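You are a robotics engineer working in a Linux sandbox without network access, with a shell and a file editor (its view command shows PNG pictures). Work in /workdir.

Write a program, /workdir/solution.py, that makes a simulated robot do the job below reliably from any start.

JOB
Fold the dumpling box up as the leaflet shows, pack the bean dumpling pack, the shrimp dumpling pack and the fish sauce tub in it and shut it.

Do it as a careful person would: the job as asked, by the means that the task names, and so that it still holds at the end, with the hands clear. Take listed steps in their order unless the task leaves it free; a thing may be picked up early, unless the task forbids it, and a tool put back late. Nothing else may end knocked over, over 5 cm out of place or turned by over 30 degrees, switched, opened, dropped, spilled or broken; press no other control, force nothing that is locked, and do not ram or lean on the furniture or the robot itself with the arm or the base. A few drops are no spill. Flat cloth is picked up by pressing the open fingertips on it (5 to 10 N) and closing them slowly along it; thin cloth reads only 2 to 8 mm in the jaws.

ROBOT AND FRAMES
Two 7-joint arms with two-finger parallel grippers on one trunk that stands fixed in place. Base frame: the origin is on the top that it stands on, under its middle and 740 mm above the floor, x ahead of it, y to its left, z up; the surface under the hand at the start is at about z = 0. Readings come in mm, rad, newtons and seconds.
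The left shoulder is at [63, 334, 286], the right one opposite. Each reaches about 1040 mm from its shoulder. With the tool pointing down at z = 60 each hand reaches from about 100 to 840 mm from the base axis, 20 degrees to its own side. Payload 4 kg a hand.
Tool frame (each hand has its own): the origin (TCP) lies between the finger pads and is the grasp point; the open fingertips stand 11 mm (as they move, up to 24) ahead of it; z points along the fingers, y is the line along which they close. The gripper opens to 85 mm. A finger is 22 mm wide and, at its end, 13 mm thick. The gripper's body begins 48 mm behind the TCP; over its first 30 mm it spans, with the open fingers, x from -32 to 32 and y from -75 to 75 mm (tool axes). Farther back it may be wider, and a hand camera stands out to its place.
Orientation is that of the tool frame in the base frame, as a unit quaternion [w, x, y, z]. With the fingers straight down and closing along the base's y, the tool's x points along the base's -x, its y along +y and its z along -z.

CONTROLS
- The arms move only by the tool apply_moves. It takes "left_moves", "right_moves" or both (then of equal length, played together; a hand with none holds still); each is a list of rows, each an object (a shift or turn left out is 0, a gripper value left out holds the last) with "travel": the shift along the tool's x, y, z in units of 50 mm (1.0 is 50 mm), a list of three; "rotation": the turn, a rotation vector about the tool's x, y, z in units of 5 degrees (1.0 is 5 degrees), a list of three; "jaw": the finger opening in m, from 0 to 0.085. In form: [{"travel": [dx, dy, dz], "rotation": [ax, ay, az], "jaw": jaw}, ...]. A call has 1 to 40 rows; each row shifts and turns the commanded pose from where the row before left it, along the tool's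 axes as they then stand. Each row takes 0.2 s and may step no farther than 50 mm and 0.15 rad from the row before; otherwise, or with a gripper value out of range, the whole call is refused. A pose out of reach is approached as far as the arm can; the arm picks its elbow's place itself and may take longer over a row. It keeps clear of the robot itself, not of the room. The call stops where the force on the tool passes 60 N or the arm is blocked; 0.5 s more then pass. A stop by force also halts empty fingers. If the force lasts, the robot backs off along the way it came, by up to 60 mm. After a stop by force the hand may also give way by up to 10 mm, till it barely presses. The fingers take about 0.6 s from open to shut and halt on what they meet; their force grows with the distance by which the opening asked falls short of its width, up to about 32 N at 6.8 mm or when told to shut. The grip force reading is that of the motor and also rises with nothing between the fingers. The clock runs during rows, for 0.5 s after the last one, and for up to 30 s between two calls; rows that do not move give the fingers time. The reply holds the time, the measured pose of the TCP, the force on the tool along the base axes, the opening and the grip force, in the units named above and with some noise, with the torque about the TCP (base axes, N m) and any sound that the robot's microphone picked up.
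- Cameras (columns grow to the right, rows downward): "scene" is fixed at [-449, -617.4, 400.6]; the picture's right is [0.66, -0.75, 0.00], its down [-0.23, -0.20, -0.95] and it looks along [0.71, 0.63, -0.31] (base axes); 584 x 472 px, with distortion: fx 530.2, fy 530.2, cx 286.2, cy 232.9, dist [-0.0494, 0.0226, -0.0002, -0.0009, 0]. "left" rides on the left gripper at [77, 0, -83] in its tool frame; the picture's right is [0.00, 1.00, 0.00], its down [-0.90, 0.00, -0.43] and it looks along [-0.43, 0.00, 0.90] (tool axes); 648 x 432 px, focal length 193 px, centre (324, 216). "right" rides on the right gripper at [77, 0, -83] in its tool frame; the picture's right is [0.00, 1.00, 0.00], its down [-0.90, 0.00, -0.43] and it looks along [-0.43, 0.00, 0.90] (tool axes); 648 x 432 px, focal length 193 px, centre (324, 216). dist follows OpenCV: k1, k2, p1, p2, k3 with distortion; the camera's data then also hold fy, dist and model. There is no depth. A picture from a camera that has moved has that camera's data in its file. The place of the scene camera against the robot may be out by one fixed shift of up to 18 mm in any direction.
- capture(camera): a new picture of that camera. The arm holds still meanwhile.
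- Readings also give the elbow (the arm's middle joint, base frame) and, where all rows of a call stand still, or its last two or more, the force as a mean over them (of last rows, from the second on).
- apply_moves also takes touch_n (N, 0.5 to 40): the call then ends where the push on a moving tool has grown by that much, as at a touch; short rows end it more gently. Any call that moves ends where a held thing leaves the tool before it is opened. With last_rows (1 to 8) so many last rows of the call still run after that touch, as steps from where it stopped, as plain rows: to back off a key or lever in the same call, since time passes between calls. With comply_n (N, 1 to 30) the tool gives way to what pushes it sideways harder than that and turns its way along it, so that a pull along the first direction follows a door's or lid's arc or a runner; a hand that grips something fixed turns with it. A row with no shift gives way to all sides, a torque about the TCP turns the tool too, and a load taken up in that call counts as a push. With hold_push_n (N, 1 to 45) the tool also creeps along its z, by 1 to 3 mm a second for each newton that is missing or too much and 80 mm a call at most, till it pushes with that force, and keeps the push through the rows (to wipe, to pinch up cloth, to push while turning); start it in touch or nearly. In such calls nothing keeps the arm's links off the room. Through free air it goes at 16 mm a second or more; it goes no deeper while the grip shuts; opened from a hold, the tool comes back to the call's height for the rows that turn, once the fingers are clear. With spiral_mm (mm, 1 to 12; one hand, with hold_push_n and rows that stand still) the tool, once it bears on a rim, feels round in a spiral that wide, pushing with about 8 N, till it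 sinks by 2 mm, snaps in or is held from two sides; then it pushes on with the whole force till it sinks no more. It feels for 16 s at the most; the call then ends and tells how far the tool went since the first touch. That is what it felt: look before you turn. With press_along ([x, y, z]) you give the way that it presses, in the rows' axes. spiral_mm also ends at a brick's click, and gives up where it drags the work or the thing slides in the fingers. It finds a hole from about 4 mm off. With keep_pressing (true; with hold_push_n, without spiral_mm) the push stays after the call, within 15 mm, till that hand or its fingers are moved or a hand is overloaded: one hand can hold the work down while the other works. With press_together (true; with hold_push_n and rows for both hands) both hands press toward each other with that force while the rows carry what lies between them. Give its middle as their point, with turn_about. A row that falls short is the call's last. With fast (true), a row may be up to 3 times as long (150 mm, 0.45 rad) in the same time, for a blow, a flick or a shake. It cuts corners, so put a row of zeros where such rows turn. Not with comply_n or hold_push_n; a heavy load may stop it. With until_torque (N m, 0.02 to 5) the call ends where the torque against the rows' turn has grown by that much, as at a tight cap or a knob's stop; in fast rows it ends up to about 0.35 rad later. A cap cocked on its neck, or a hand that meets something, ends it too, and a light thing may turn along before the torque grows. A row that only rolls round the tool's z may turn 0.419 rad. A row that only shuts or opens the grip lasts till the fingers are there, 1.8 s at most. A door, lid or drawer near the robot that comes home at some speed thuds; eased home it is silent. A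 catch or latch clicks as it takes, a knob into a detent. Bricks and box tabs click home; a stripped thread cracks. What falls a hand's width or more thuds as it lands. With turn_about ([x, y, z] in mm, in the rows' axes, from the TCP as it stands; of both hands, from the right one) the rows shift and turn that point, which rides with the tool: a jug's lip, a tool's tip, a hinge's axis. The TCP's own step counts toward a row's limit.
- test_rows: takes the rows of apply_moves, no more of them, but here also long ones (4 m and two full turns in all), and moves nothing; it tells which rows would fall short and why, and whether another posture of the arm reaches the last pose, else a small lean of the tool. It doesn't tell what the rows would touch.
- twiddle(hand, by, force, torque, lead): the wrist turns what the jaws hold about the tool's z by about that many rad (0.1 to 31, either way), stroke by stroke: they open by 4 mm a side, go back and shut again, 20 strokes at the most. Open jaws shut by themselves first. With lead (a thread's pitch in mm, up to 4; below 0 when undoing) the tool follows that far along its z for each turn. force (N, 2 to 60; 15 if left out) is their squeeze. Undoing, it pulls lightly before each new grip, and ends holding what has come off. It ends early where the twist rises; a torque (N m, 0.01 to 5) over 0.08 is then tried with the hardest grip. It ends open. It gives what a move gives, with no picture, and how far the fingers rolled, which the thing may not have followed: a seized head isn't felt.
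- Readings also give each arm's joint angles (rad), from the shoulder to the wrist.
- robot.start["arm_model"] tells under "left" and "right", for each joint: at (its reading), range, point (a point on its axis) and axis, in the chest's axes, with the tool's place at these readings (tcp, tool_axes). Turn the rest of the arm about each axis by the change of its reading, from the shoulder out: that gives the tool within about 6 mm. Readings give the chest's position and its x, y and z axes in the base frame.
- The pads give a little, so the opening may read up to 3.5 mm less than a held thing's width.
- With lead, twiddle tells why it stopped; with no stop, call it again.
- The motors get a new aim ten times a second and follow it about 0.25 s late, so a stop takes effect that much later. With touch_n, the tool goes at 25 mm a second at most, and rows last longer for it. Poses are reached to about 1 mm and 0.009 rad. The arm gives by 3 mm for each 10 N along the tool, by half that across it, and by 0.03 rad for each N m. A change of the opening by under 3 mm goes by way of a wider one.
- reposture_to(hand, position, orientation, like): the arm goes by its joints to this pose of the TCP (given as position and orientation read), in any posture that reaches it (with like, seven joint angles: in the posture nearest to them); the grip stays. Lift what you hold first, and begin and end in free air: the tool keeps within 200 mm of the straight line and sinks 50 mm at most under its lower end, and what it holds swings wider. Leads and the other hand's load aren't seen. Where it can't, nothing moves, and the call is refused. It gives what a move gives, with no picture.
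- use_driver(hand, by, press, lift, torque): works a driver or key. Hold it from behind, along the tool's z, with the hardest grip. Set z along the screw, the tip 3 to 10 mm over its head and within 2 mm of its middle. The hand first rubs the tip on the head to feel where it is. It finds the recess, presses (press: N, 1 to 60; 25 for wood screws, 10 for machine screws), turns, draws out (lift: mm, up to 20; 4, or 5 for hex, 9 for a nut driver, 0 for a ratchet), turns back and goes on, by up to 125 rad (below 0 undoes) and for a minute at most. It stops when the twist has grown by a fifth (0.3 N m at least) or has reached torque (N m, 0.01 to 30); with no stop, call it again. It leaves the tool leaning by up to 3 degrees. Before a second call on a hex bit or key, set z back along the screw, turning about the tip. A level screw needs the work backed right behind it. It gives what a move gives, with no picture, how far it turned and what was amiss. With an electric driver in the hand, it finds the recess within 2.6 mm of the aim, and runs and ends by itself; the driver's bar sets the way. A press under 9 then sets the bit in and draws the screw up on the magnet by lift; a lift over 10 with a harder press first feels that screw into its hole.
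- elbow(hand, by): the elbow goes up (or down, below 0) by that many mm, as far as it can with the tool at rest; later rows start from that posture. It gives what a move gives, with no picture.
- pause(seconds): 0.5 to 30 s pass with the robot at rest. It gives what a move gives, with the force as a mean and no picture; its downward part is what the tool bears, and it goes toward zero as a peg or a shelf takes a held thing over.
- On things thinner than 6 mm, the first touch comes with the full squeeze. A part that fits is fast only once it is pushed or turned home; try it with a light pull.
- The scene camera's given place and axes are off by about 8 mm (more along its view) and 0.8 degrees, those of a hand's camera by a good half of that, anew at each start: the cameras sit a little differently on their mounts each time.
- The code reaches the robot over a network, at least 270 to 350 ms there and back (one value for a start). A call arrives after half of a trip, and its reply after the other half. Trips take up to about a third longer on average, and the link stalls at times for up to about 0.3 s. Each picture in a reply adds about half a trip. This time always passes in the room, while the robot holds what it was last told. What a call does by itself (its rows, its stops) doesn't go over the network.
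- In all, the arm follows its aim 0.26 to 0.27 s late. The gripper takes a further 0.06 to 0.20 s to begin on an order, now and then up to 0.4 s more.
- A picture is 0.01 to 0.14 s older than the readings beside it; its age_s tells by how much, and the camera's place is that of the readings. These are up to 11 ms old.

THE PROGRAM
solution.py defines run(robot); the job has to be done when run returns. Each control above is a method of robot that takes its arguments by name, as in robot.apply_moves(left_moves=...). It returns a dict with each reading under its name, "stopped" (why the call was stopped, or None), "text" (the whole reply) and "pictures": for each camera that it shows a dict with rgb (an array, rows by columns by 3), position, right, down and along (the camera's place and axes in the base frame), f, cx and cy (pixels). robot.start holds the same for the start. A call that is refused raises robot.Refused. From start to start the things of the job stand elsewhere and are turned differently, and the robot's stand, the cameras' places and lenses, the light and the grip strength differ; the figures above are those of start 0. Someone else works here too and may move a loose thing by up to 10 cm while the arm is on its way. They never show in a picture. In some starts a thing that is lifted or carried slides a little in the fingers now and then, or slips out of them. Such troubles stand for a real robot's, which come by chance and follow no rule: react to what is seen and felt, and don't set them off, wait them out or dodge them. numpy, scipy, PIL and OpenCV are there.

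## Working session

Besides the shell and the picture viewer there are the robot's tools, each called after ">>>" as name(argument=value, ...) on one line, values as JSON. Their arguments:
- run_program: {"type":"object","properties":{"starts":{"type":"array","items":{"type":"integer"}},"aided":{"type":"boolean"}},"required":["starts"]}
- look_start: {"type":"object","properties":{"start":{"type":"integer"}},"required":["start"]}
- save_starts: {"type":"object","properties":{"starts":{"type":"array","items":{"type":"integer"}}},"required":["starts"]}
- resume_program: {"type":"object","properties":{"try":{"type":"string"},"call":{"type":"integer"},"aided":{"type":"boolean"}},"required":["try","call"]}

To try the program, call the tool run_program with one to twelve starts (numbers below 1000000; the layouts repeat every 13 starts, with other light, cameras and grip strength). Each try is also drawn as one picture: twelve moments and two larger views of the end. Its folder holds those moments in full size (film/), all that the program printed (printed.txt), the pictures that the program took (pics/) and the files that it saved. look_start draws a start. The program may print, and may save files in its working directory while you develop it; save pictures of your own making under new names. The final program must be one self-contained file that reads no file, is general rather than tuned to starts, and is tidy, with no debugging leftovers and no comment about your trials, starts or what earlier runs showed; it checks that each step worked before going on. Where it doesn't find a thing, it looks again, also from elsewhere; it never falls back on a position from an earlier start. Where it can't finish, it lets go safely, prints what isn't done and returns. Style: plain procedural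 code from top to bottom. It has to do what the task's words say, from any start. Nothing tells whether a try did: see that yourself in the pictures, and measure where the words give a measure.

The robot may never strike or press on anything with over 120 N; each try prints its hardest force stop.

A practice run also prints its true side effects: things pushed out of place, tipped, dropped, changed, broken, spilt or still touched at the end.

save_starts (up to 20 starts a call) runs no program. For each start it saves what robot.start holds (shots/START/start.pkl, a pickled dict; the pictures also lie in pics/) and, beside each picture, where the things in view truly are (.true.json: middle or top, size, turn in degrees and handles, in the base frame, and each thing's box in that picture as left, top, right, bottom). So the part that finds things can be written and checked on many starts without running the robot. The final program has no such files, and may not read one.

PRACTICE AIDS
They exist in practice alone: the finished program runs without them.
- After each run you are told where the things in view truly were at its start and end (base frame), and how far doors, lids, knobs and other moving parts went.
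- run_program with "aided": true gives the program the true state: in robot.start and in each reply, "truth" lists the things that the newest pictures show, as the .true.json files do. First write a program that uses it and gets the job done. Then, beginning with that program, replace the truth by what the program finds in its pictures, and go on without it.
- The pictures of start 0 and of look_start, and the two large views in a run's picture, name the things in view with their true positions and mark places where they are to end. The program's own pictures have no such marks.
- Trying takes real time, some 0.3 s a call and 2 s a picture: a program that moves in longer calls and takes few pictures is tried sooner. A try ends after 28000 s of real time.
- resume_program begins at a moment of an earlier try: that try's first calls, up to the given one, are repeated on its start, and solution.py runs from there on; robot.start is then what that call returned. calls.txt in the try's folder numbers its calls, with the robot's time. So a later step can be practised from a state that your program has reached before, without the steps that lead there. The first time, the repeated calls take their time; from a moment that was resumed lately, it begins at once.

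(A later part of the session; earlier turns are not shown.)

View /workdir/tmp/a.png

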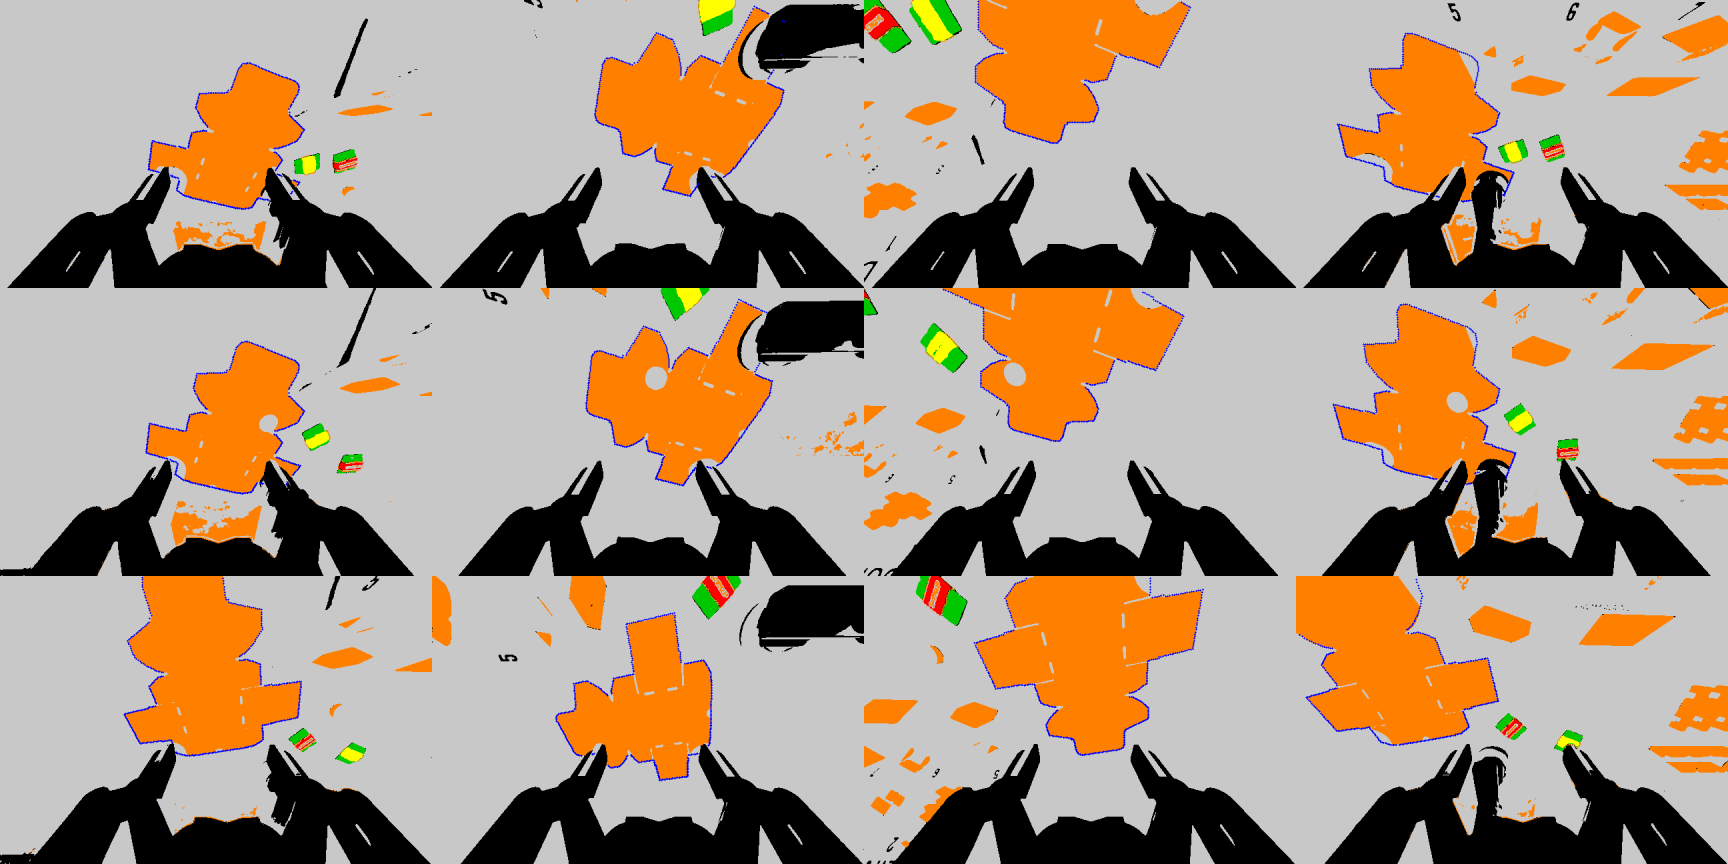

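```bash
cd /workdir; ls; ls dev src; cat src/a_head.py; cat src/c_vision.py
```

```text
dev
pics
runs
shots
solution.py
src
start0
tmp
dev:
dry.py
kin.py
lib0.py
lib1.py
m.py
mk.sh
old
old_st5.txt
plan.py
re.sh
rect.py
st1.py
st2.py
st3.py
st4.py
st5.py
st6.py
tv.py
v.py

src:
a_head.py
c_vision.py
"""Folds the dumpling box, packs it and shuts it.

The wall behind the table serves as a third hand: the box is folded against it.
Lengths are in mm and angles in degrees. A hand's pose is [x, y, z, spin, lean x, lean y]: spin is the turn about
the upright (0: camera toward -x) and the lean is that of the wrist. Places on the box are (u, v, z), from the
middle of its floor, with u toward the lid and v to the left.
"""
import cv2
import numpy as np
from scipy.ndimage import map_coordinates
from scipy.optimize import least_squares
from scipy.spatial.transform import Rotation

SIGN = {'left': 1, 'right': -1}
OTHER = {'left': 'right', 'right': 'left'}
ITEMS = {'bean dumpling pack': (70, 54), 'shrimp dumpling pack': (70, 54), 'fish sauce tub': (44, 44)}
ITEM_HEIGHT = 18

STATE = {}           # the robot, its last reply and the wall's x
AIM = {}             # each hand's commanded pose
BOX = np.zeros(3)    # the box's x, y and turn
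FOLDS = {}           # the angle of each panel that has been folded
MOUNT = np.zeros(6)  # how the left camera is off its given place and axes


def vec(*values):
    return np.array(values, float)


def sin(angle):
    return np.sin(np.radians(angle))


def cos(angle):
    return np.cos(np.radians(angle))


def turn(angle):
    return np.array([[cos(angle), -sin(angle)], [sin(angle), cos(angle)]])


def rotation(*vector):
    return Rotation.from_rotvec(np.radians(vector)).as_matrix()


def wrap(angle, period=360):
    return (angle + period / 2) % period - period / 2


def require(condition, fault):
    if not condition:
        raise RuntimeError(fault)


# ---------------------------------------------------------------- shapes

def rectangle(u0, u1, v0, v1):
    return [(u0, v0), (u1, v0), (u1, v1), (u0, v1)]


def blank_panels():
    """The flat blank: for each panel its parent, a point on its crease, the way outward from it and its outline."""
    panels = {'floor': (None, (0, 0), (1, 0), rectangle(-53.5, 53.5, -85.5, 85.5)),
              'front wall': ('floor', (-53.5, 0), (-1, 0), rectangle(-121.5, -53.5, -83.3, 83.3)),
              'back wall': ('floor', (53.5, 0), (1, 0), rectangle(53.5, 121.5, -83.3, 83.3)),
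              'lid': ('back wall', (121.5, 0), (1, 0), rectangle(121.5, 226, -77.5, 77.5)),
              'tuck flap': ('lid', (226, 0), (1, 0), [(226, -72.5), (271, -72.5), (283, -67), (288, -55),
                                                      (288, 55), (283, 67), (271, 72.5), (226, 72.5)])}
    ear = [(55, 83.3), (119.5, 83.3), (118.5, 104), (103, 131.5), (55, 131.5)]
    wing = [(123.5, 77.5), (131, 98), (146, 119), (167, 137.5), (199.5, 137.5), (221.5, 77.5)]
    inner = [(-51, 156), (51, 156), (48, 225.5), (-48, 225.5)]
    for side, s in SIGN.items():
        for name, parent, crease, outline in (('front ear', 'front wall', 83.3, np.multiply(ear, [-1, 1])),
                                              ('back ear', 'back wall', 83.3, ear), ('wing', 'lid', 77.5, wing),
                                              ('wall', 'floor', 85.5, rectangle(-53.5, 53.5, 85.5, 156)),
                                              ('inner wall', side + ' wall', 156, inner)):
            panels[f'{side} {name}'] = (parent, (0, s * crease), (0, s), np.multiply(outline, [1, s]))
    return panels


def box_faces(folds):
    """The panels in space, in the box's frame, with the given ones folded up."""
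    frames, faces = {None: (np.eye(3), vec(0, 0, 1.5))}, []
    for name, (parent, crease, out, outline) in blank_panels().items():
        axes, origin = frames[parent]
        bend = rotation(*(folds.get(name, 0) * vec(out[1], -out[0], 0)))
        crease = vec(*crease, 0)
        axes, origin = frames[name] = axes @ bend, origin + axes @ (crease - bend @ crease)
        faces.append(np.c_[outline, np.zeros(len(outline))] @ axes.T + origin)
    return faces


def pack_faces(length, width):
    top, foot = (np.c_[rectangle(-length / 2, length / 2, -width / 2, width / 2), [z] * 4] for z in (ITEM_HEIGHT - 2, 2))
    return [top] + [np.array([top[i], top[i - 1], foot[i - 1], foot[i]]) for i in range(4)]


def placed(points, place):
    return np.c_[points[:, :2] @ turn(place[2]).T + place[:2], points[:, 2]]


# ---------------------------------------------------------------- pictures

def make_view(picture, hand):
    """Sorts a picture's pixels by colour, with the grey of the table and the wall as white point."""
    rgb = cv2.GaussianBlur(picture['rgb'].astype(np.float32), (0, 0), 0.7) + 6
    red, green, blue = np.log(rgb).transpose(2, 0, 1)
    warm, leafy = red - blue, green - (red + blue) / 2
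    bright = rgb.min(2) > np.percentile(rgb.min(2), 45)
    grey = bright & (warm <= np.percentile(warm[bright], 70))
    warm, leafy = warm - np.median(warm[grey]), leafy - np.median(leafy[grey])
    light = rgb.mean(2) / np.median(rgb.mean(2)[grey])
    lit = light > 0.22
    yellow, scarlet = lit & (warm > 0.8) & (leafy > 0.25), lit & (warm > 0.7) & (leafy < -0.3)
    pack = (light > 0.12) & (leafy > 0.2) | yellow | scarlet
    card = (light > 0.17) & (warm > 0.24) & (warm < 1.1) & (abs(leafy) < 0.16)
    return {'origin': np.array(picture['position'], float), 'f': picture['f'], 'centre': vec(picture['cx'], picture['cy']),
            'axes': np.array([picture['right'], picture['down'], picture['along']], float),
            'mount': MOUNT if hand == 'left' else np.zeros(6), 'light': light, 'card': card, 'pack': pack,
            'plain': (light > 0.42) & ~card & ~pack, 'bean dumpling pack': yellow, 'shrimp dumpling pack': scarlet}


def project(view, points, mount=None):
    mount = view['mount'] if mount is None else mount
    ray = ((points - view['origin']) @ view['axes'].T - mount[:3]) @ rotation(*mount[3:])
    return view['centre'] + view['f'] * ray[..., :2] / np.maximum(ray[..., 2:], 5)


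def sample(image, pixels):
    return map_coordinates(image.astype(np.float32), [pixels[..., 1], pixels[..., 0]], order=1)


def from_above(view, image, xs, ys, z):
    """The image as it lies on the level plane at height z, with x along the rows' index and y along the columns'."""
    return sample(image, project(view, np.stack(np.broadcast_arrays(xs[:, None], ys, z), -1)))


def silhouette(view, faces, place, scale=1):
    canvas = np.zeros(np.array(view['card'].shape) // scale, np.uint8)
    pixels = (project(view, placed(np.vstack(faces), place)) + 0.5) / scale - 0.5
    for corners in np.split(np.round(8 * pixels).astype(np.int32), np.cumsum([len(face) for face in faces])[:-1]):
        cv2.fillConvexPoly(canvas, corners, 1, shift=3)
    return canvas


def search(view, faces, colour, guess, reach, step):
    """Tries a grid of places and gives the one whose silhouette best covers that colour."""
    votes = view[colour].astype(np.float32) - view['plain']
    votes = cv2.resize(votes, None, fx=0.25, fy=0.25, interpolation=cv2.INTER_AREA)
    grid = np.meshgrid(*(np.arange(-r, r + 1, s) for r, s in zip(reach, step)))
    places = np.stack(grid, -1).reshape(-1, 3) + guess
    return max(places, key=lambda place: cv2.sumElems(votes * silhouette(view, faces, place, 4))[0])


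def outline_points(view, faces, place):
    """Points on the faces' edges that lie on the silhouette, where the picture's colours are clear."""
    points = np.vstack([np.linspace(a, b, 2 + int(np.linalg.norm(b - a) / 4))
                        for face in faces for a, b in zip(face, np.roll(face, 1, 0))])
    pixels = project(view, placed(points, place))
    shape = cv2.morphologyEx(silhouette(view, faces, place), cv2.MORPH_CLOSE, np.ones((5, 5)))
    clear = cv2.erode((view['light'] > 0.3).astype(np.uint8) | view['pack'], np.ones((5, 5)), borderValue=0)
    return points[(sample(cv2.distanceTransform(shape, cv2.DIST_L2, 3), pixels) < 1.6) & (sample(clear, pixels) > 0.5)]


def fit(views, faces, colour, place, calibrate=False):
    """Lays the outline on that colour's edge. Gives the place and the share of the outline that was found."""
    masks = [cv2.morphologyEx(view[colour].astype(np.uint8), cv2.MORPH_CLOSE, np.ones((3, 3))) for view in views]
    gaps = [cv2.distanceTransform(1 - mask, cv2.DIST_L2, 5) - cv2.distanceTransform(mask, cv2.DIST_L2, 5) + mask - 0.5
            for mask in masks]
    guess = np.r_[place, 0, MOUNT[:6 * calibrate]]
    for slack in (4, 1.5, 0.7):
        points = [outline_points(view, faces, guess[:3]) for view in views]
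        if sum(map(len, points)) < 20:
            return guess[:3], 0

        def misses(p):
            mount = p[4:] if calibrate else None
            return np.concatenate([sample(gap, project(view, placed(on, p), mount)) - p[3]
                                   for view, gap, on in zip(views, gaps, points)])

        def costs(p):
            return np.r_[slack * np.arctan(misses(p) / slack), 6 * p[3], p[4:7] / 3, p[7:] * 3]

        guess = least_squares(costs, guess, jac=lambda p: slopes(costs, p), max_nfev=25).x
    if calibrate:
        MOUNT[:] = guess[4:]
    return guess[:3], np.mean(abs(misses(guess)) < 1.5)


def slopes(function, at_values):
    steps = 0.1 * np.eye(len(at_values))
    return np.transpose([(function(at_values + step) - function(at_values - step)) / 0.2 for step in steps])


def spot_box(view, guess, reach=(112, 112, 30)):
    """The box's place as folded so far, or None. It is searched for more widely where it isn't at the guess."""
    faces = box_faces(FOLDS)
    place, share = fit([view], faces, 'card', guess)
    if share < 0.75:
        wide = search(view, faces, 'card', guess, reach, (16, 16, 10))
        place, share = max((place, share), fit([view], faces, 'card', wide), key=lambda found: found[1])
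    return place if share > 0.5 else None


def spot_pack(view, name, xs, ys):
    """A pack is told by its band's colour; its outline then gives its place."""
    band = cv2.blur(from_above(view, view[name], xs, ys, ITEM_HEIGHT), (13, 13))
    wrapper = cv2.blur(from_above(view, view['pack'] & ~view[name], xs, ys, ITEM_HEIGHT), (35, 35))
    i, j = np.unravel_index(np.argmax(band * (wrapper > 0.12)), band.shape)
    if band[i, j] < 0.35 or wrapper[i, j] <= 0.12:
        return None
    faces = pack_faces(*ITEMS[name])
    guess = search(view, faces, 'pack', vec(xs[i], ys[j], 0), (18, 18, 90), (6, 6, 10))
    place, share = fit([view], faces, 'pack', guess)
    return place if share > 0.45 else None


def spot_tub(view, xs, ys, z=ITEM_HEIGHT):
    """The tub's lid is a bright, lettered disc with a darker ring all round it."""
    light = from_above(view, view['light'], xs, ys, z)
    pitch, radius = xs[1] - xs[0], ITEMS['fish sauce tub'][0] / 2

    def shifted(r, angle):
        shift = np.float32([[1, 0, -r * sin(angle) / pitch], [0, 1, -r * cos(angle) / pitch]])
        return cv2.warpAffine(light, shift, light.shape[::-1])

    rims = np.array([shifted(radius - 3, angle) for angle in range(0, 360, 20)])
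    rings = np.array([shifted(radius + 3, angle) for angle in range(0, 360, 20)])
    drops = np.sort(np.minimum((rims - rings) / np.maximum(rims, 0.5), 0.3), 0)
    score = (drops[1:9].mean(0) + drops.mean(0)) / 2 * (rims.min(0) > 0.6 * rims.max(0)) * (rims.mean(0) > 0.6)
    i, j = np.unravel_index(np.argmax(score), score.shape)
    near = score[max(i - 3, 0):i + 4, max(j - 3, 0):j + 4] > 0.9 * score[i, j]
    if score[i, j] < 0.1:
        return None
    di, dj = np.argwhere(near).mean(0)
    return vec(xs[max(i - 3, 0)] + pitch * di, ys[max(j - 3, 0)] + pitch * dj, 0)


def spot_items(view, x_range=(-90, 420), y_range=(-420, 480)):
    xs, ys = np.arange(*x_range, 2.0), np.arange(*y_range, 2.0)
    places = {name: spot_tub(view, xs, ys) if 'tub' in name else spot_pack(view, name, xs, ys) for name in ITEMS}
    return {name: place for name, place in places.items() if place is not None}
```

```bash
cd /workdir; cat dev/lib1.py; cat dev/st1.py dev/st2.py dev/st3.py
```

```text
import numpy as np, cv2, pickle
from scipy.spatial.transform import Rotation as Rot
np.set_printoptions(precision=1, suppress=True, linewidth=170)
HANDS = ('left', 'right')
DOWN = np.diag([-1.0, 1.0, -1.0])
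WALL = 500
S = {}; AIM = {}; JAW = {}; BOX = np.zeros(3)
sin = lambda d: np.sin(np.radians(d))
cos = lambda d: np.cos(np.radians(d))
A = lambda *a: np.array(a, float)
def turn2(d): return np.array([[cos(d), -sin(d)], [sin(d), cos(d)]])
def axes(p):
    return Rot.from_rotvec(np.radians([-p[5], p[4], 0])).as_matrix() @ Rot.from_rotvec(np.radians([0, 0, p[3]])).as_matrix() @ DOWN
def pose_of(position, R, near):
    up = -R[:, 2]; s = np.hypot(up[0], up[1])
    lean = up[:2] / max(s, 1e-9) * np.degrees(np.arctan2(s, up[2]))
    M = Rot.from_rotvec(np.radians([lean[1], -lean[0], 0])).as_matrix() @ R @ DOWN
    spin = np.degrees(np.arctan2(M[1, 0], M[0, 0]))
    return np.r_[position, near + (spin - near + 180) % 360 - 180, lean]
def measured(h):
    q = S['r'][h + '_orientation']; R = Rot.from_quat([*q[1:], q[0]]).as_matrix(); q = np.degrees(S['r'][h + '_joint angles'])
    near = AIM[h][3] if h in AIM else (180 - q[6] - q[0] + q[2] if h == 'left' else q[6] + q[0] - q[2] - 180)
    return pose_of(S['r'][h + '_position'], R, near)
def force(h): return np.array(S['r'].get(h + '_mean force') or S['r'][h + '_wrist_force'], float)
def init(robot):
    S['robot'] = robot; S['r'] = robot.start
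    if 'left_position' not in robot.start: S['r'] = robot.pause(seconds=0.5)
    for h in HANDS: AIM[h] = measured(h); JAW[h] = S['r'][h + '_finger_gap']
def row(a, b):
    R = axes(a)
    return {'travel': (R.T @ (b[:3] - a[:3]) / 50).tolist(), 'rotation': (np.degrees(Rot.from_matrix(R.T @ axes(b)).as_rotvec()) / 5).tolist()}
def move(ways, jaw={}, step=40, settle=1, **kw):
    ways = {h: np.vstack([AIM[h], w]) for h, w in ways.items()}
    rows = {h: [] for h in ways}; ends = {h: [] for h in ways}
    for i in range(len(next(iter(ways.values()))) - 1):
        n = int(np.ceil(max(max(np.linalg.norm(w[i+1, :3] - w[i, :3]) / step, np.linalg.norm(w[i+1, 3:] - w[i, 3:]) / 8, 1) for w in ways.values())))
        for h, w in ways.items():
            ps = np.linspace(w[i], w[i+1], n + 1)
            rows[h] += [row(a, b) for a, b in zip(ps, ps[1:])]; ends[h] += list(ps[1:])
    for h in ways:
        rows[h] += [{} for _ in range(settle)]; ends[h] += [ends[h][-1]] * settle
        if jaw.get(h) is not None: rows[h][0]['jaw'] = jaw[h] / 1000; JAW[h] = jaw[h]
    for h in ways:
        w = np.array([e[:3] - 310 * axes(e)[:, 2] for e in ends[h]]); d = np.linalg.norm(w - [60, 330 if h == 'left' else -330, 286], axis=1)
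        if w[:, 0].max() > WALL - 58 or d.min() < 262 or d.max() > 730:
            print('WRIST', h, ways[h][-1], 'x %.0f d %.0f..%.0f' % (w[:, 0].max(), d.min(), d.max()))
            if w[:, 0].max() > WALL - 50: raise SystemExit
    for i in range(0, len(rows[h]), 40):
        r = S['r'] = S['robot'].apply_moves(**{h + '_moves': rows[h][i:i+40] for h in ways}, **kw)
        for h in ways: AIM[h] = ends[h][i:i+40][-1].copy()
        if 'out of reach' in r['text'] or 'leant' in r['text']:
            print('SHORT', {h: w[-1] for h, w in ways.items()}, note()); snap('scene', 'short'); raise SystemExit
        if r['stopped'] or 'hold_push_n' in kw:
            for h in ways: AIM[h] = measured(h)
            if 'held thing' in str(r['stopped']):
                print('LEFT', note()); n = i + int(r['stopped'].split('row ')[1].split()[0])
                return _move({h: ends[h][min(n, len(ends[h]) - 1):] for h in ways}, {h: JAW[h] for h in ways}, step, 0, **kw)
            if r['stopped'] and 'touch_n' not in kw: print('STOP', {h: w[-1] for h, w in ways.items()}, r['stopped'], note()); snap('scene', 'stop'); raise SystemExit
            break
    return r
_move = move
def move(*a, **k):
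    log(); r = _move(*a, **k); log()
    if note() and not r['stopped']: print('NOTE', note())
    return r
def log(): open('state.txt', 'a').write('%.1f AIM.update(left=A%r, right=A%r); JAW.update(%r); BOX[:] = %r\n' % (S['r']['clock'], *(tuple(np.round(AIM[h], 2).tolist()) for h in HANDS), {h: float(j) for h, j in JAW.items()}, BOX.tolist()))
def go(h, way, jaw=None, **kw): return move({h: way}, {h: jaw}, **kw)
def exact(h, p, **kw):
    go(h, p, settle=2, **kw)
def shift(h, x=0, y=0, z=0, **kw): return go(h, AIM[h] + [x, y, z, 0, 0, 0], **kw)
def grip(h, jaw): return go(h, AIM[h], jaw=jaw, settle=4)
def elbow_up(h):
    if abs(S['r'][h + '_joint angles'][2]) > 0.3: S['r'] = S['robot'].elbow(hand=h, by=300); sync(h)
def sync(h): pass
def at(u, v, z, spin=0, lu=0, lv=0, tip=0, box=None):
    box = BOX if box is None else box
    T = turn2(box[2]); p = np.r_[box[:2] + T @ [u, v], z, spin + box[2], T @ [lu, lv]]
    p[:3] -= tip * axes(p)[:, 2]
    return p
def local(p): return np.r_[turn2(-BOX[2]) @ (p[:2] - BOX[:2]), p[2]]
def posture(h, p):
    side = 1 if h == 'left' else -1
    w = p[:3] - 310 * axes(p)[:, 2] - [60, 330 * side, 286]; az = np.degrees(np.arctan2(w[1], w[0]))
    like = [-side * np.radians(az), 0.4, 0, 1.8, 0, 0.9, np.pi - side * np.radians(p[3] - az)]
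    q = Rot.from_matrix(axes(p)).as_quat()
    S['r'] = S['robot'].reposture_to(hand=h, position=p[:3].tolist(), orientation=[q[3], *q[:3]], like=like)
    AIM[h] = p.copy(); sync(h)
def bear(h, d, n, first=0, most=8):
    d = np.r_[d, 0, 0, 0]; k = 3.0 if abs(d[2]) > 0.5 else 1.7; gone = 0; s = first
    for _ in range(6):
        go(h, AIM[h] + d * s, step=5, settle=3); gone += s
        f = -force(h) @ d[:3]
        if abs(f - n) < 0.5 + 0.2 * n or gone >= most: break
        s = min(np.clip((n - f) / k, -4, 4) + (0.7 if f < 0.8 else 0), most - gone)
    return f
def press(h, p, n=20):
    go(h, p + [0, 0, 12, 0, 0, 0], jaw=0, settle=2); sync(h)
    go(h, p, step=6, settle=0); bear(h, A(0, 0, -1), n, n / 3, 14)
def unpress(h, up=30):
    shift(h, z=up, settle=2); sync(h)
def easy(p):
    while np.linalg.norm(p[:3] - 310 * axes(p)[:, 2] - [60, 330, 286]) < 290: p = p + [0, 0, 0, 0, 1, 0]
    return p
# ---- dev only
def note(): return [l[:70] for l in S['r']['text'].split('\n') if not l.startswith(('left_', 'right_', 'chest', 'clock', 'left joints', 'right joints', 'hardest', 'stops so'))] or ''
def things(): return {t['name'].replace('dumpling box ', ''): t for t in S['r'].get('truth', [])}
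def show(tag, *hs):
    T = things()
    ab = lambda n: ''.join(w[0] for w in n.split())
    b = T.get('dumpling box')
    print('%s t%.0f' % (tag, S['r']['clock']), ' '.join('%s=%.0f' % (ab(n), t['now']) for n, t in sorted(T.items()) if abs(t.get('now', 0)) > 1), b and (b['centre'], b['yaw'] + 90, b['tilt']),
          *['| %s %s e%s F%s g%.1f q%s' % (h[0], local(measured(h)), measured(h)[:3] - AIM[h][:3], force(h), S['r'][h + '_finger_gap'], np.round(np.array(S['r'][h + '_joint angles'])[[2, 3, 6]], 1)) for h in hs], note())
def snap(cam, name=None):
    r = S['robot'].capture(camera=cam)
    if name: pickle.dump((r, S['r']), open(name + '.pkl', 'wb'))
    if 'truth' in r: S['r'] = dict(S['r'], truth=r['truth'])
    return r
def true_box():
    T = things(); b = T['dumpling box']; yaw = b['yaw'] + 90
    BOX[:] = b['centre'][0], b['centre'][1], (yaw + 180) % 360 - 180

def lift_flat(h, hinge, out, length, spin, last, lean=0):
    hinge, out = A(*hinge), A(*out); side = A(-out[1], out[0]) * lean; z = abs(11 * sin(lean)) * 1.1; extra = 0
    def P(th, push=0, dz=0, r=length): return at(*(hinge + out * (r * cos(th) + 11 - push + extra)), z + r * sin(th) + dz, spin, *side, tip=24)
    d = np.r_[-turn2(BOX[2]) @ out, 0]
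    for attempt in range(3):
        go(h, P(0, -7, 10), settle=2); go(h, P(0, -7), step=5, settle=0)
        f = bear(h, A(0, 0, -1), 2.5, 0.5); z += AIM[h][2] - P(0)[2]
        go(h, P(0, 0), step=4, settle=0)
        f2 = bear(h, d, 7.5, 3.5, 10); extra -= (measured(h) - P(0, 0))[:3] @ d
        show(' edge %.1f %.1f z%.1f x%.1f' % (f, f2, z, extra), h)
        go(h, [P(t, 4.5) for t in range(0, 31, 5)], step=6, settle=3); show(' s1', h)
        if -force(h) @ d > 3: break
    go(h, [P(30, -15), P(0, -8, 1), P(8, 3, -0.11 * length)], step=10, settle=0)
    go(h, [P(t, 3, -0.135 * length) for t in range(10, 65, 5)], step=6); show(' s2', h)
    if last: go(h, [P(t, 0, 1, 0.75 * length) for t in np.linspace(80, last, 9)], step=8, settle=2); show(' over', h)
    return P
def start():
    for h in HANDS:
        p = AIM[h].copy(); p[0] = 330; p[2] = 300
        p[1] = min(p[1], -120) if h == 'right' else p[1]
        go(h, p)
    posture('right', A(260, -100, 280, -180, 0, 0)); posture('left', A(350, 330, 260, 180, 0, 0)); show('start', 'left', 'right')
def drag(goal):
    go('right', A(220, 60, 200, -180, 0, 0), jaw=85); snap('right'); snap('scene')
    for i in range(4):
        true_box(); e = goal - BOX
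        if np.hypot(*e[:2]) < 6 and abs(e[2]) < 2: break
        go('right', at(90, 0, 30, -180), settle=2); sync('right')
        go('right', at(90, 0, 13, -180), step=6, settle=0); bear('right', A(0, 0, -1), 3, 1)
        go('right', at(90, 0, AIM['right'][2], -180, box=goal + 0.15 * e), step=25, settle=2); show('drag', 'right')
        unpress('right', 20)
    shift('right', z=80)
def phase1():
    true_box()
    posture('right', at(-20, -40, 130, 0))
    go('right', at(-140, 0, 70), jaw=30)
    go('left', at(100, 20, 80, 180, 20), jaw=0)
    press('left', at(28, 10, 6, 180, 25, tip=24))
    P = lift_flat('right', (-53.5, 0), (-1, 0), 68, 0, 146)
    go('right', [P(t, 0, 6, 55) for t in (130, 110, 90)] + [P(90, -15, 40)], step=15); show('front', 'right')
    unpress('left'); true_box()
    go('left', at(110, 60, 60, 180, 20, 10))
    go('right', at(0, -120, 150, 0)); posture('right', at(40, -140, 150, -270, -15)); go('right', at(70, -150, 60, -270, -15), jaw=0)
    press('left', at(92, 40, 6, 180, 20, 10, tip=24))
    P = lift_flat('right', (80, -83.3), (0, -1), 48, -270, 180, -15)
    go('right', [P(t, 0, 4, 36) for t in (160, 135, 110, 90)] + [P(90, -15, 40)], step=15); show('rear', 'right')
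    unpress('left', 70); true_box()
    go('left', [at(95, 150, 100, 270, 20), at(90, 150, 60, 270, 20)])
    go('right', at(85, -35, 100, -270, 0, -8))
    press('right', at(85, -30, 3, -270, 0, -8, tip=24))
    P = lift_flat('left', (76, 83.3), (0, 1), 48, 270, 180, -20)
    go('left', [P(t, 0, 4, 36) for t in (160, 135, 110, 90)] + [P(90, -15, 40)], step=15); show('lear', 'left')
    unpress('right', 90); true_box()

def holder(b):
    lean = np.interp(WALL - b[0], [60, 150, 290], [-1.5, 4, 30])
    return at(-54 + 56 * sin(lean), 45, 1 + 56 * cos(lean), 270, lean, 0, box=b)
def phase2(Y=315):
    true_box()
    go('left', [at(90, 110, 130, 180, 15), at(30, 65, 150, 270, 26)], jaw=85)
    go('right', [at(90, -70, 120, -180, 15), at(106, -80, 76, -180, 20)], jaw=30)
    go('right', at(91, -82.5, 32, -180, 22), settle=2); grip('right', 0); show('ear', 'right'); true_box()
    go('left', at(-20, 45, 105, 270, 30)); go('left', at(-47, 45, 52, 270, 30), settle=2)
    go('left', holder(BOX), jaw=0, settle=5); show('pinch', 'left'); true_box()
    b0 = BOX.copy(); L, R = [], []
    for a in np.linspace(4, 69, 15):
        b = A(min(WALL - 62 - 235 * cos(a), b0[0] + 4 * a), b0[1] + (Y - b0[1]) * np.clip((a - 15) / 50, 0, 1), b0[2] * max(0, 1 - a / 40))
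        q = turn2(a) @ A(37.5, 31) + [53.5, 1]
        R.append(at(q[0], -82.5, q[1], -180, 22 - a, box=b)); L.append(holder(b))
    move({'left': L, 'right': R}, step=10); BOX[:] = b; show('carry', 'left', 'right')
    grip('right', 25)
    go('right', [at(q[0] - 25, -85, q[1] + 60, -180, -35, -5), at(-50, -110, 140, -180, -15)]); show('away', 'right')
def home(Y=345):
    go('right', [at(-40, -90, 140, -270, -15, -10), at(0, -50, 90, -270, -15, -10)], jaw=0)
    go('right', at(10, -40, 16, -270, -15, -10, tip=24), settle=2)
    go('right', at(10, -40, 6, -270, -15, -10, tip=24), step=5); bear('right', A(0, 0, -1), 3, 1); show('base', 'left', 'right')
    bs = np.linspace(BOX, A(WALL - 53.5 - 5, Y, 0), 6)[1:]
    move({'left': [holder(b) for b in bs], 'right': [AIM['right'] + np.r_[(b - BOX)[:2], 0, 0, 0, 0] for b in bs]}, step=10, settle=2); BOX[:] = bs[-1]; show('near', 'left', 'right')
    bear('right', A(0, 0, -1), 4, 0); bear('left', A(1, 0, 0), 8, 3, 16); show('home', 'left', 'right')
    unpress('right', 90); show('home', 'left'); true_box()

def front_ear(h):
    s = 1 if h == 'left' else -1; spin = 270 * s
    P = lambda u, v, z=52: at(u, s * v, z, spin, -1.5, 8 * s)
    go(h, [P(-60, 75, 120), P(-105, 115, 110)], jaw=40); go(h, P(-105, 115), settle=2); sync(h)
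    exact(h, [P(-85, 115), P(-65, 110), P(-54.5, 97), P(-54.5, 57)], step=12)
    grip(h, 0); go(h, P(-50.5, 57)); show('flat', 'left', 'right')
def let_go(h, jaw=40):
    shift(h, x=-3.5); grip(h, jaw); shift(h, z=70); sync(h)
def side(h):
    s = 1 if h == 'left' else -1; spin = 360 if s > 0 else 0; other = HANDS[s > 0]
    go(h, at(-100, s * 160, 130, 270 * s), jaw=0); go(h, at(-100, s * 160, 130, spin))
    level = AIM[other].copy()
    def tipped(b):
        q = turn2(b) @ A(85.5 + s * (level[1] - BOX[1]), level[2])
        return A(level[0] - 3, BOX[1] + s * (q[0] - 85.5), q[1], level[3], level[4], level[5] - s * b)
    def Q(th, d=0):
        lean = np.interp(th, [50, 88], [26, 18]); r = np.interp(th, [40, 88], [100, 122]); out = np.interp(th, [40, 75], [8 * (s > 0), 0])
        depth = np.interp(th, [45, 88], [10, 14]) + d
        p = at(-49.5 + depth - 11 * cos(lean), s * (85.5 + r * cos(th) + 14), r * sin(th) - 10 / np.tan(np.radians(26)) - 11 * sin(lean), spin, -lean, s * out, tip=24)
        return p
    go(other, [tipped(0), tipped(5), tipped(10)], step=8); show('tipped', other); snap('scene', h + '1')
    go(h, [Q(35, -35), Q(19, -25)]); go(h, Q(19), step=10); show('under', h); snap(h, h + '2')
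    move({h: [Q(25), Q(31)], other: [tipped(5), tipped(0)]}, step=8); go(other, level); show('level', h, other)
    go(h, [Q(t) for t in range(40, 65, 8)], step=14); show(' up', h)
    go(h, [Q(t) for t in range(72, 89, 8)], step=14); show(' up', h); snap(h, h + '3')
def roll(h):
    s = 1 if h == 'left' else -1; spin = 360 if s > 0 else 0
    def F(v, z, j): return at(3, s * (v + j / 2), z, spin, -18, tip=24 - 13 * (j / 85) ** 2.3)
    go(h, [F(85, 108, 0), F(65, 97, 0), F(45, 78, 0)], step=10); show('over', h)
    for v, z, j in ((39, 76, 35), (37, 76, 72), (39, 56, 70), (45, 44, 46), (57, 30, 34), (68, 26, 20), (80, 26, 4)): go(h, F(v, z, j), jaw=j, step=6, settle=2)
    show('squeezed', h); go(h, F(80, 8, 4), step=4); show('slid', h)
    grip(h, 30); shift(h, z=90); show('left it', h); snap(h, h + '4')
def hold(h):
    s = 1 if h == 'left' else -1
    P = lambda u, v, z=52: at(u, s * v, z, 270 * s, -1.5, 8 * s)
    go(h, at(-100, s * 160, 130, AIM[h][3])); go(h, [at(-100, s * 160, 130, 270 * s), P(-54.5, 65, 120)], jaw=30); go(h, P(-54.5, 55), settle=2)
    grip(h, 0); go(h, P(-50.5, 55)); show('hold', 'left', 'right')
```

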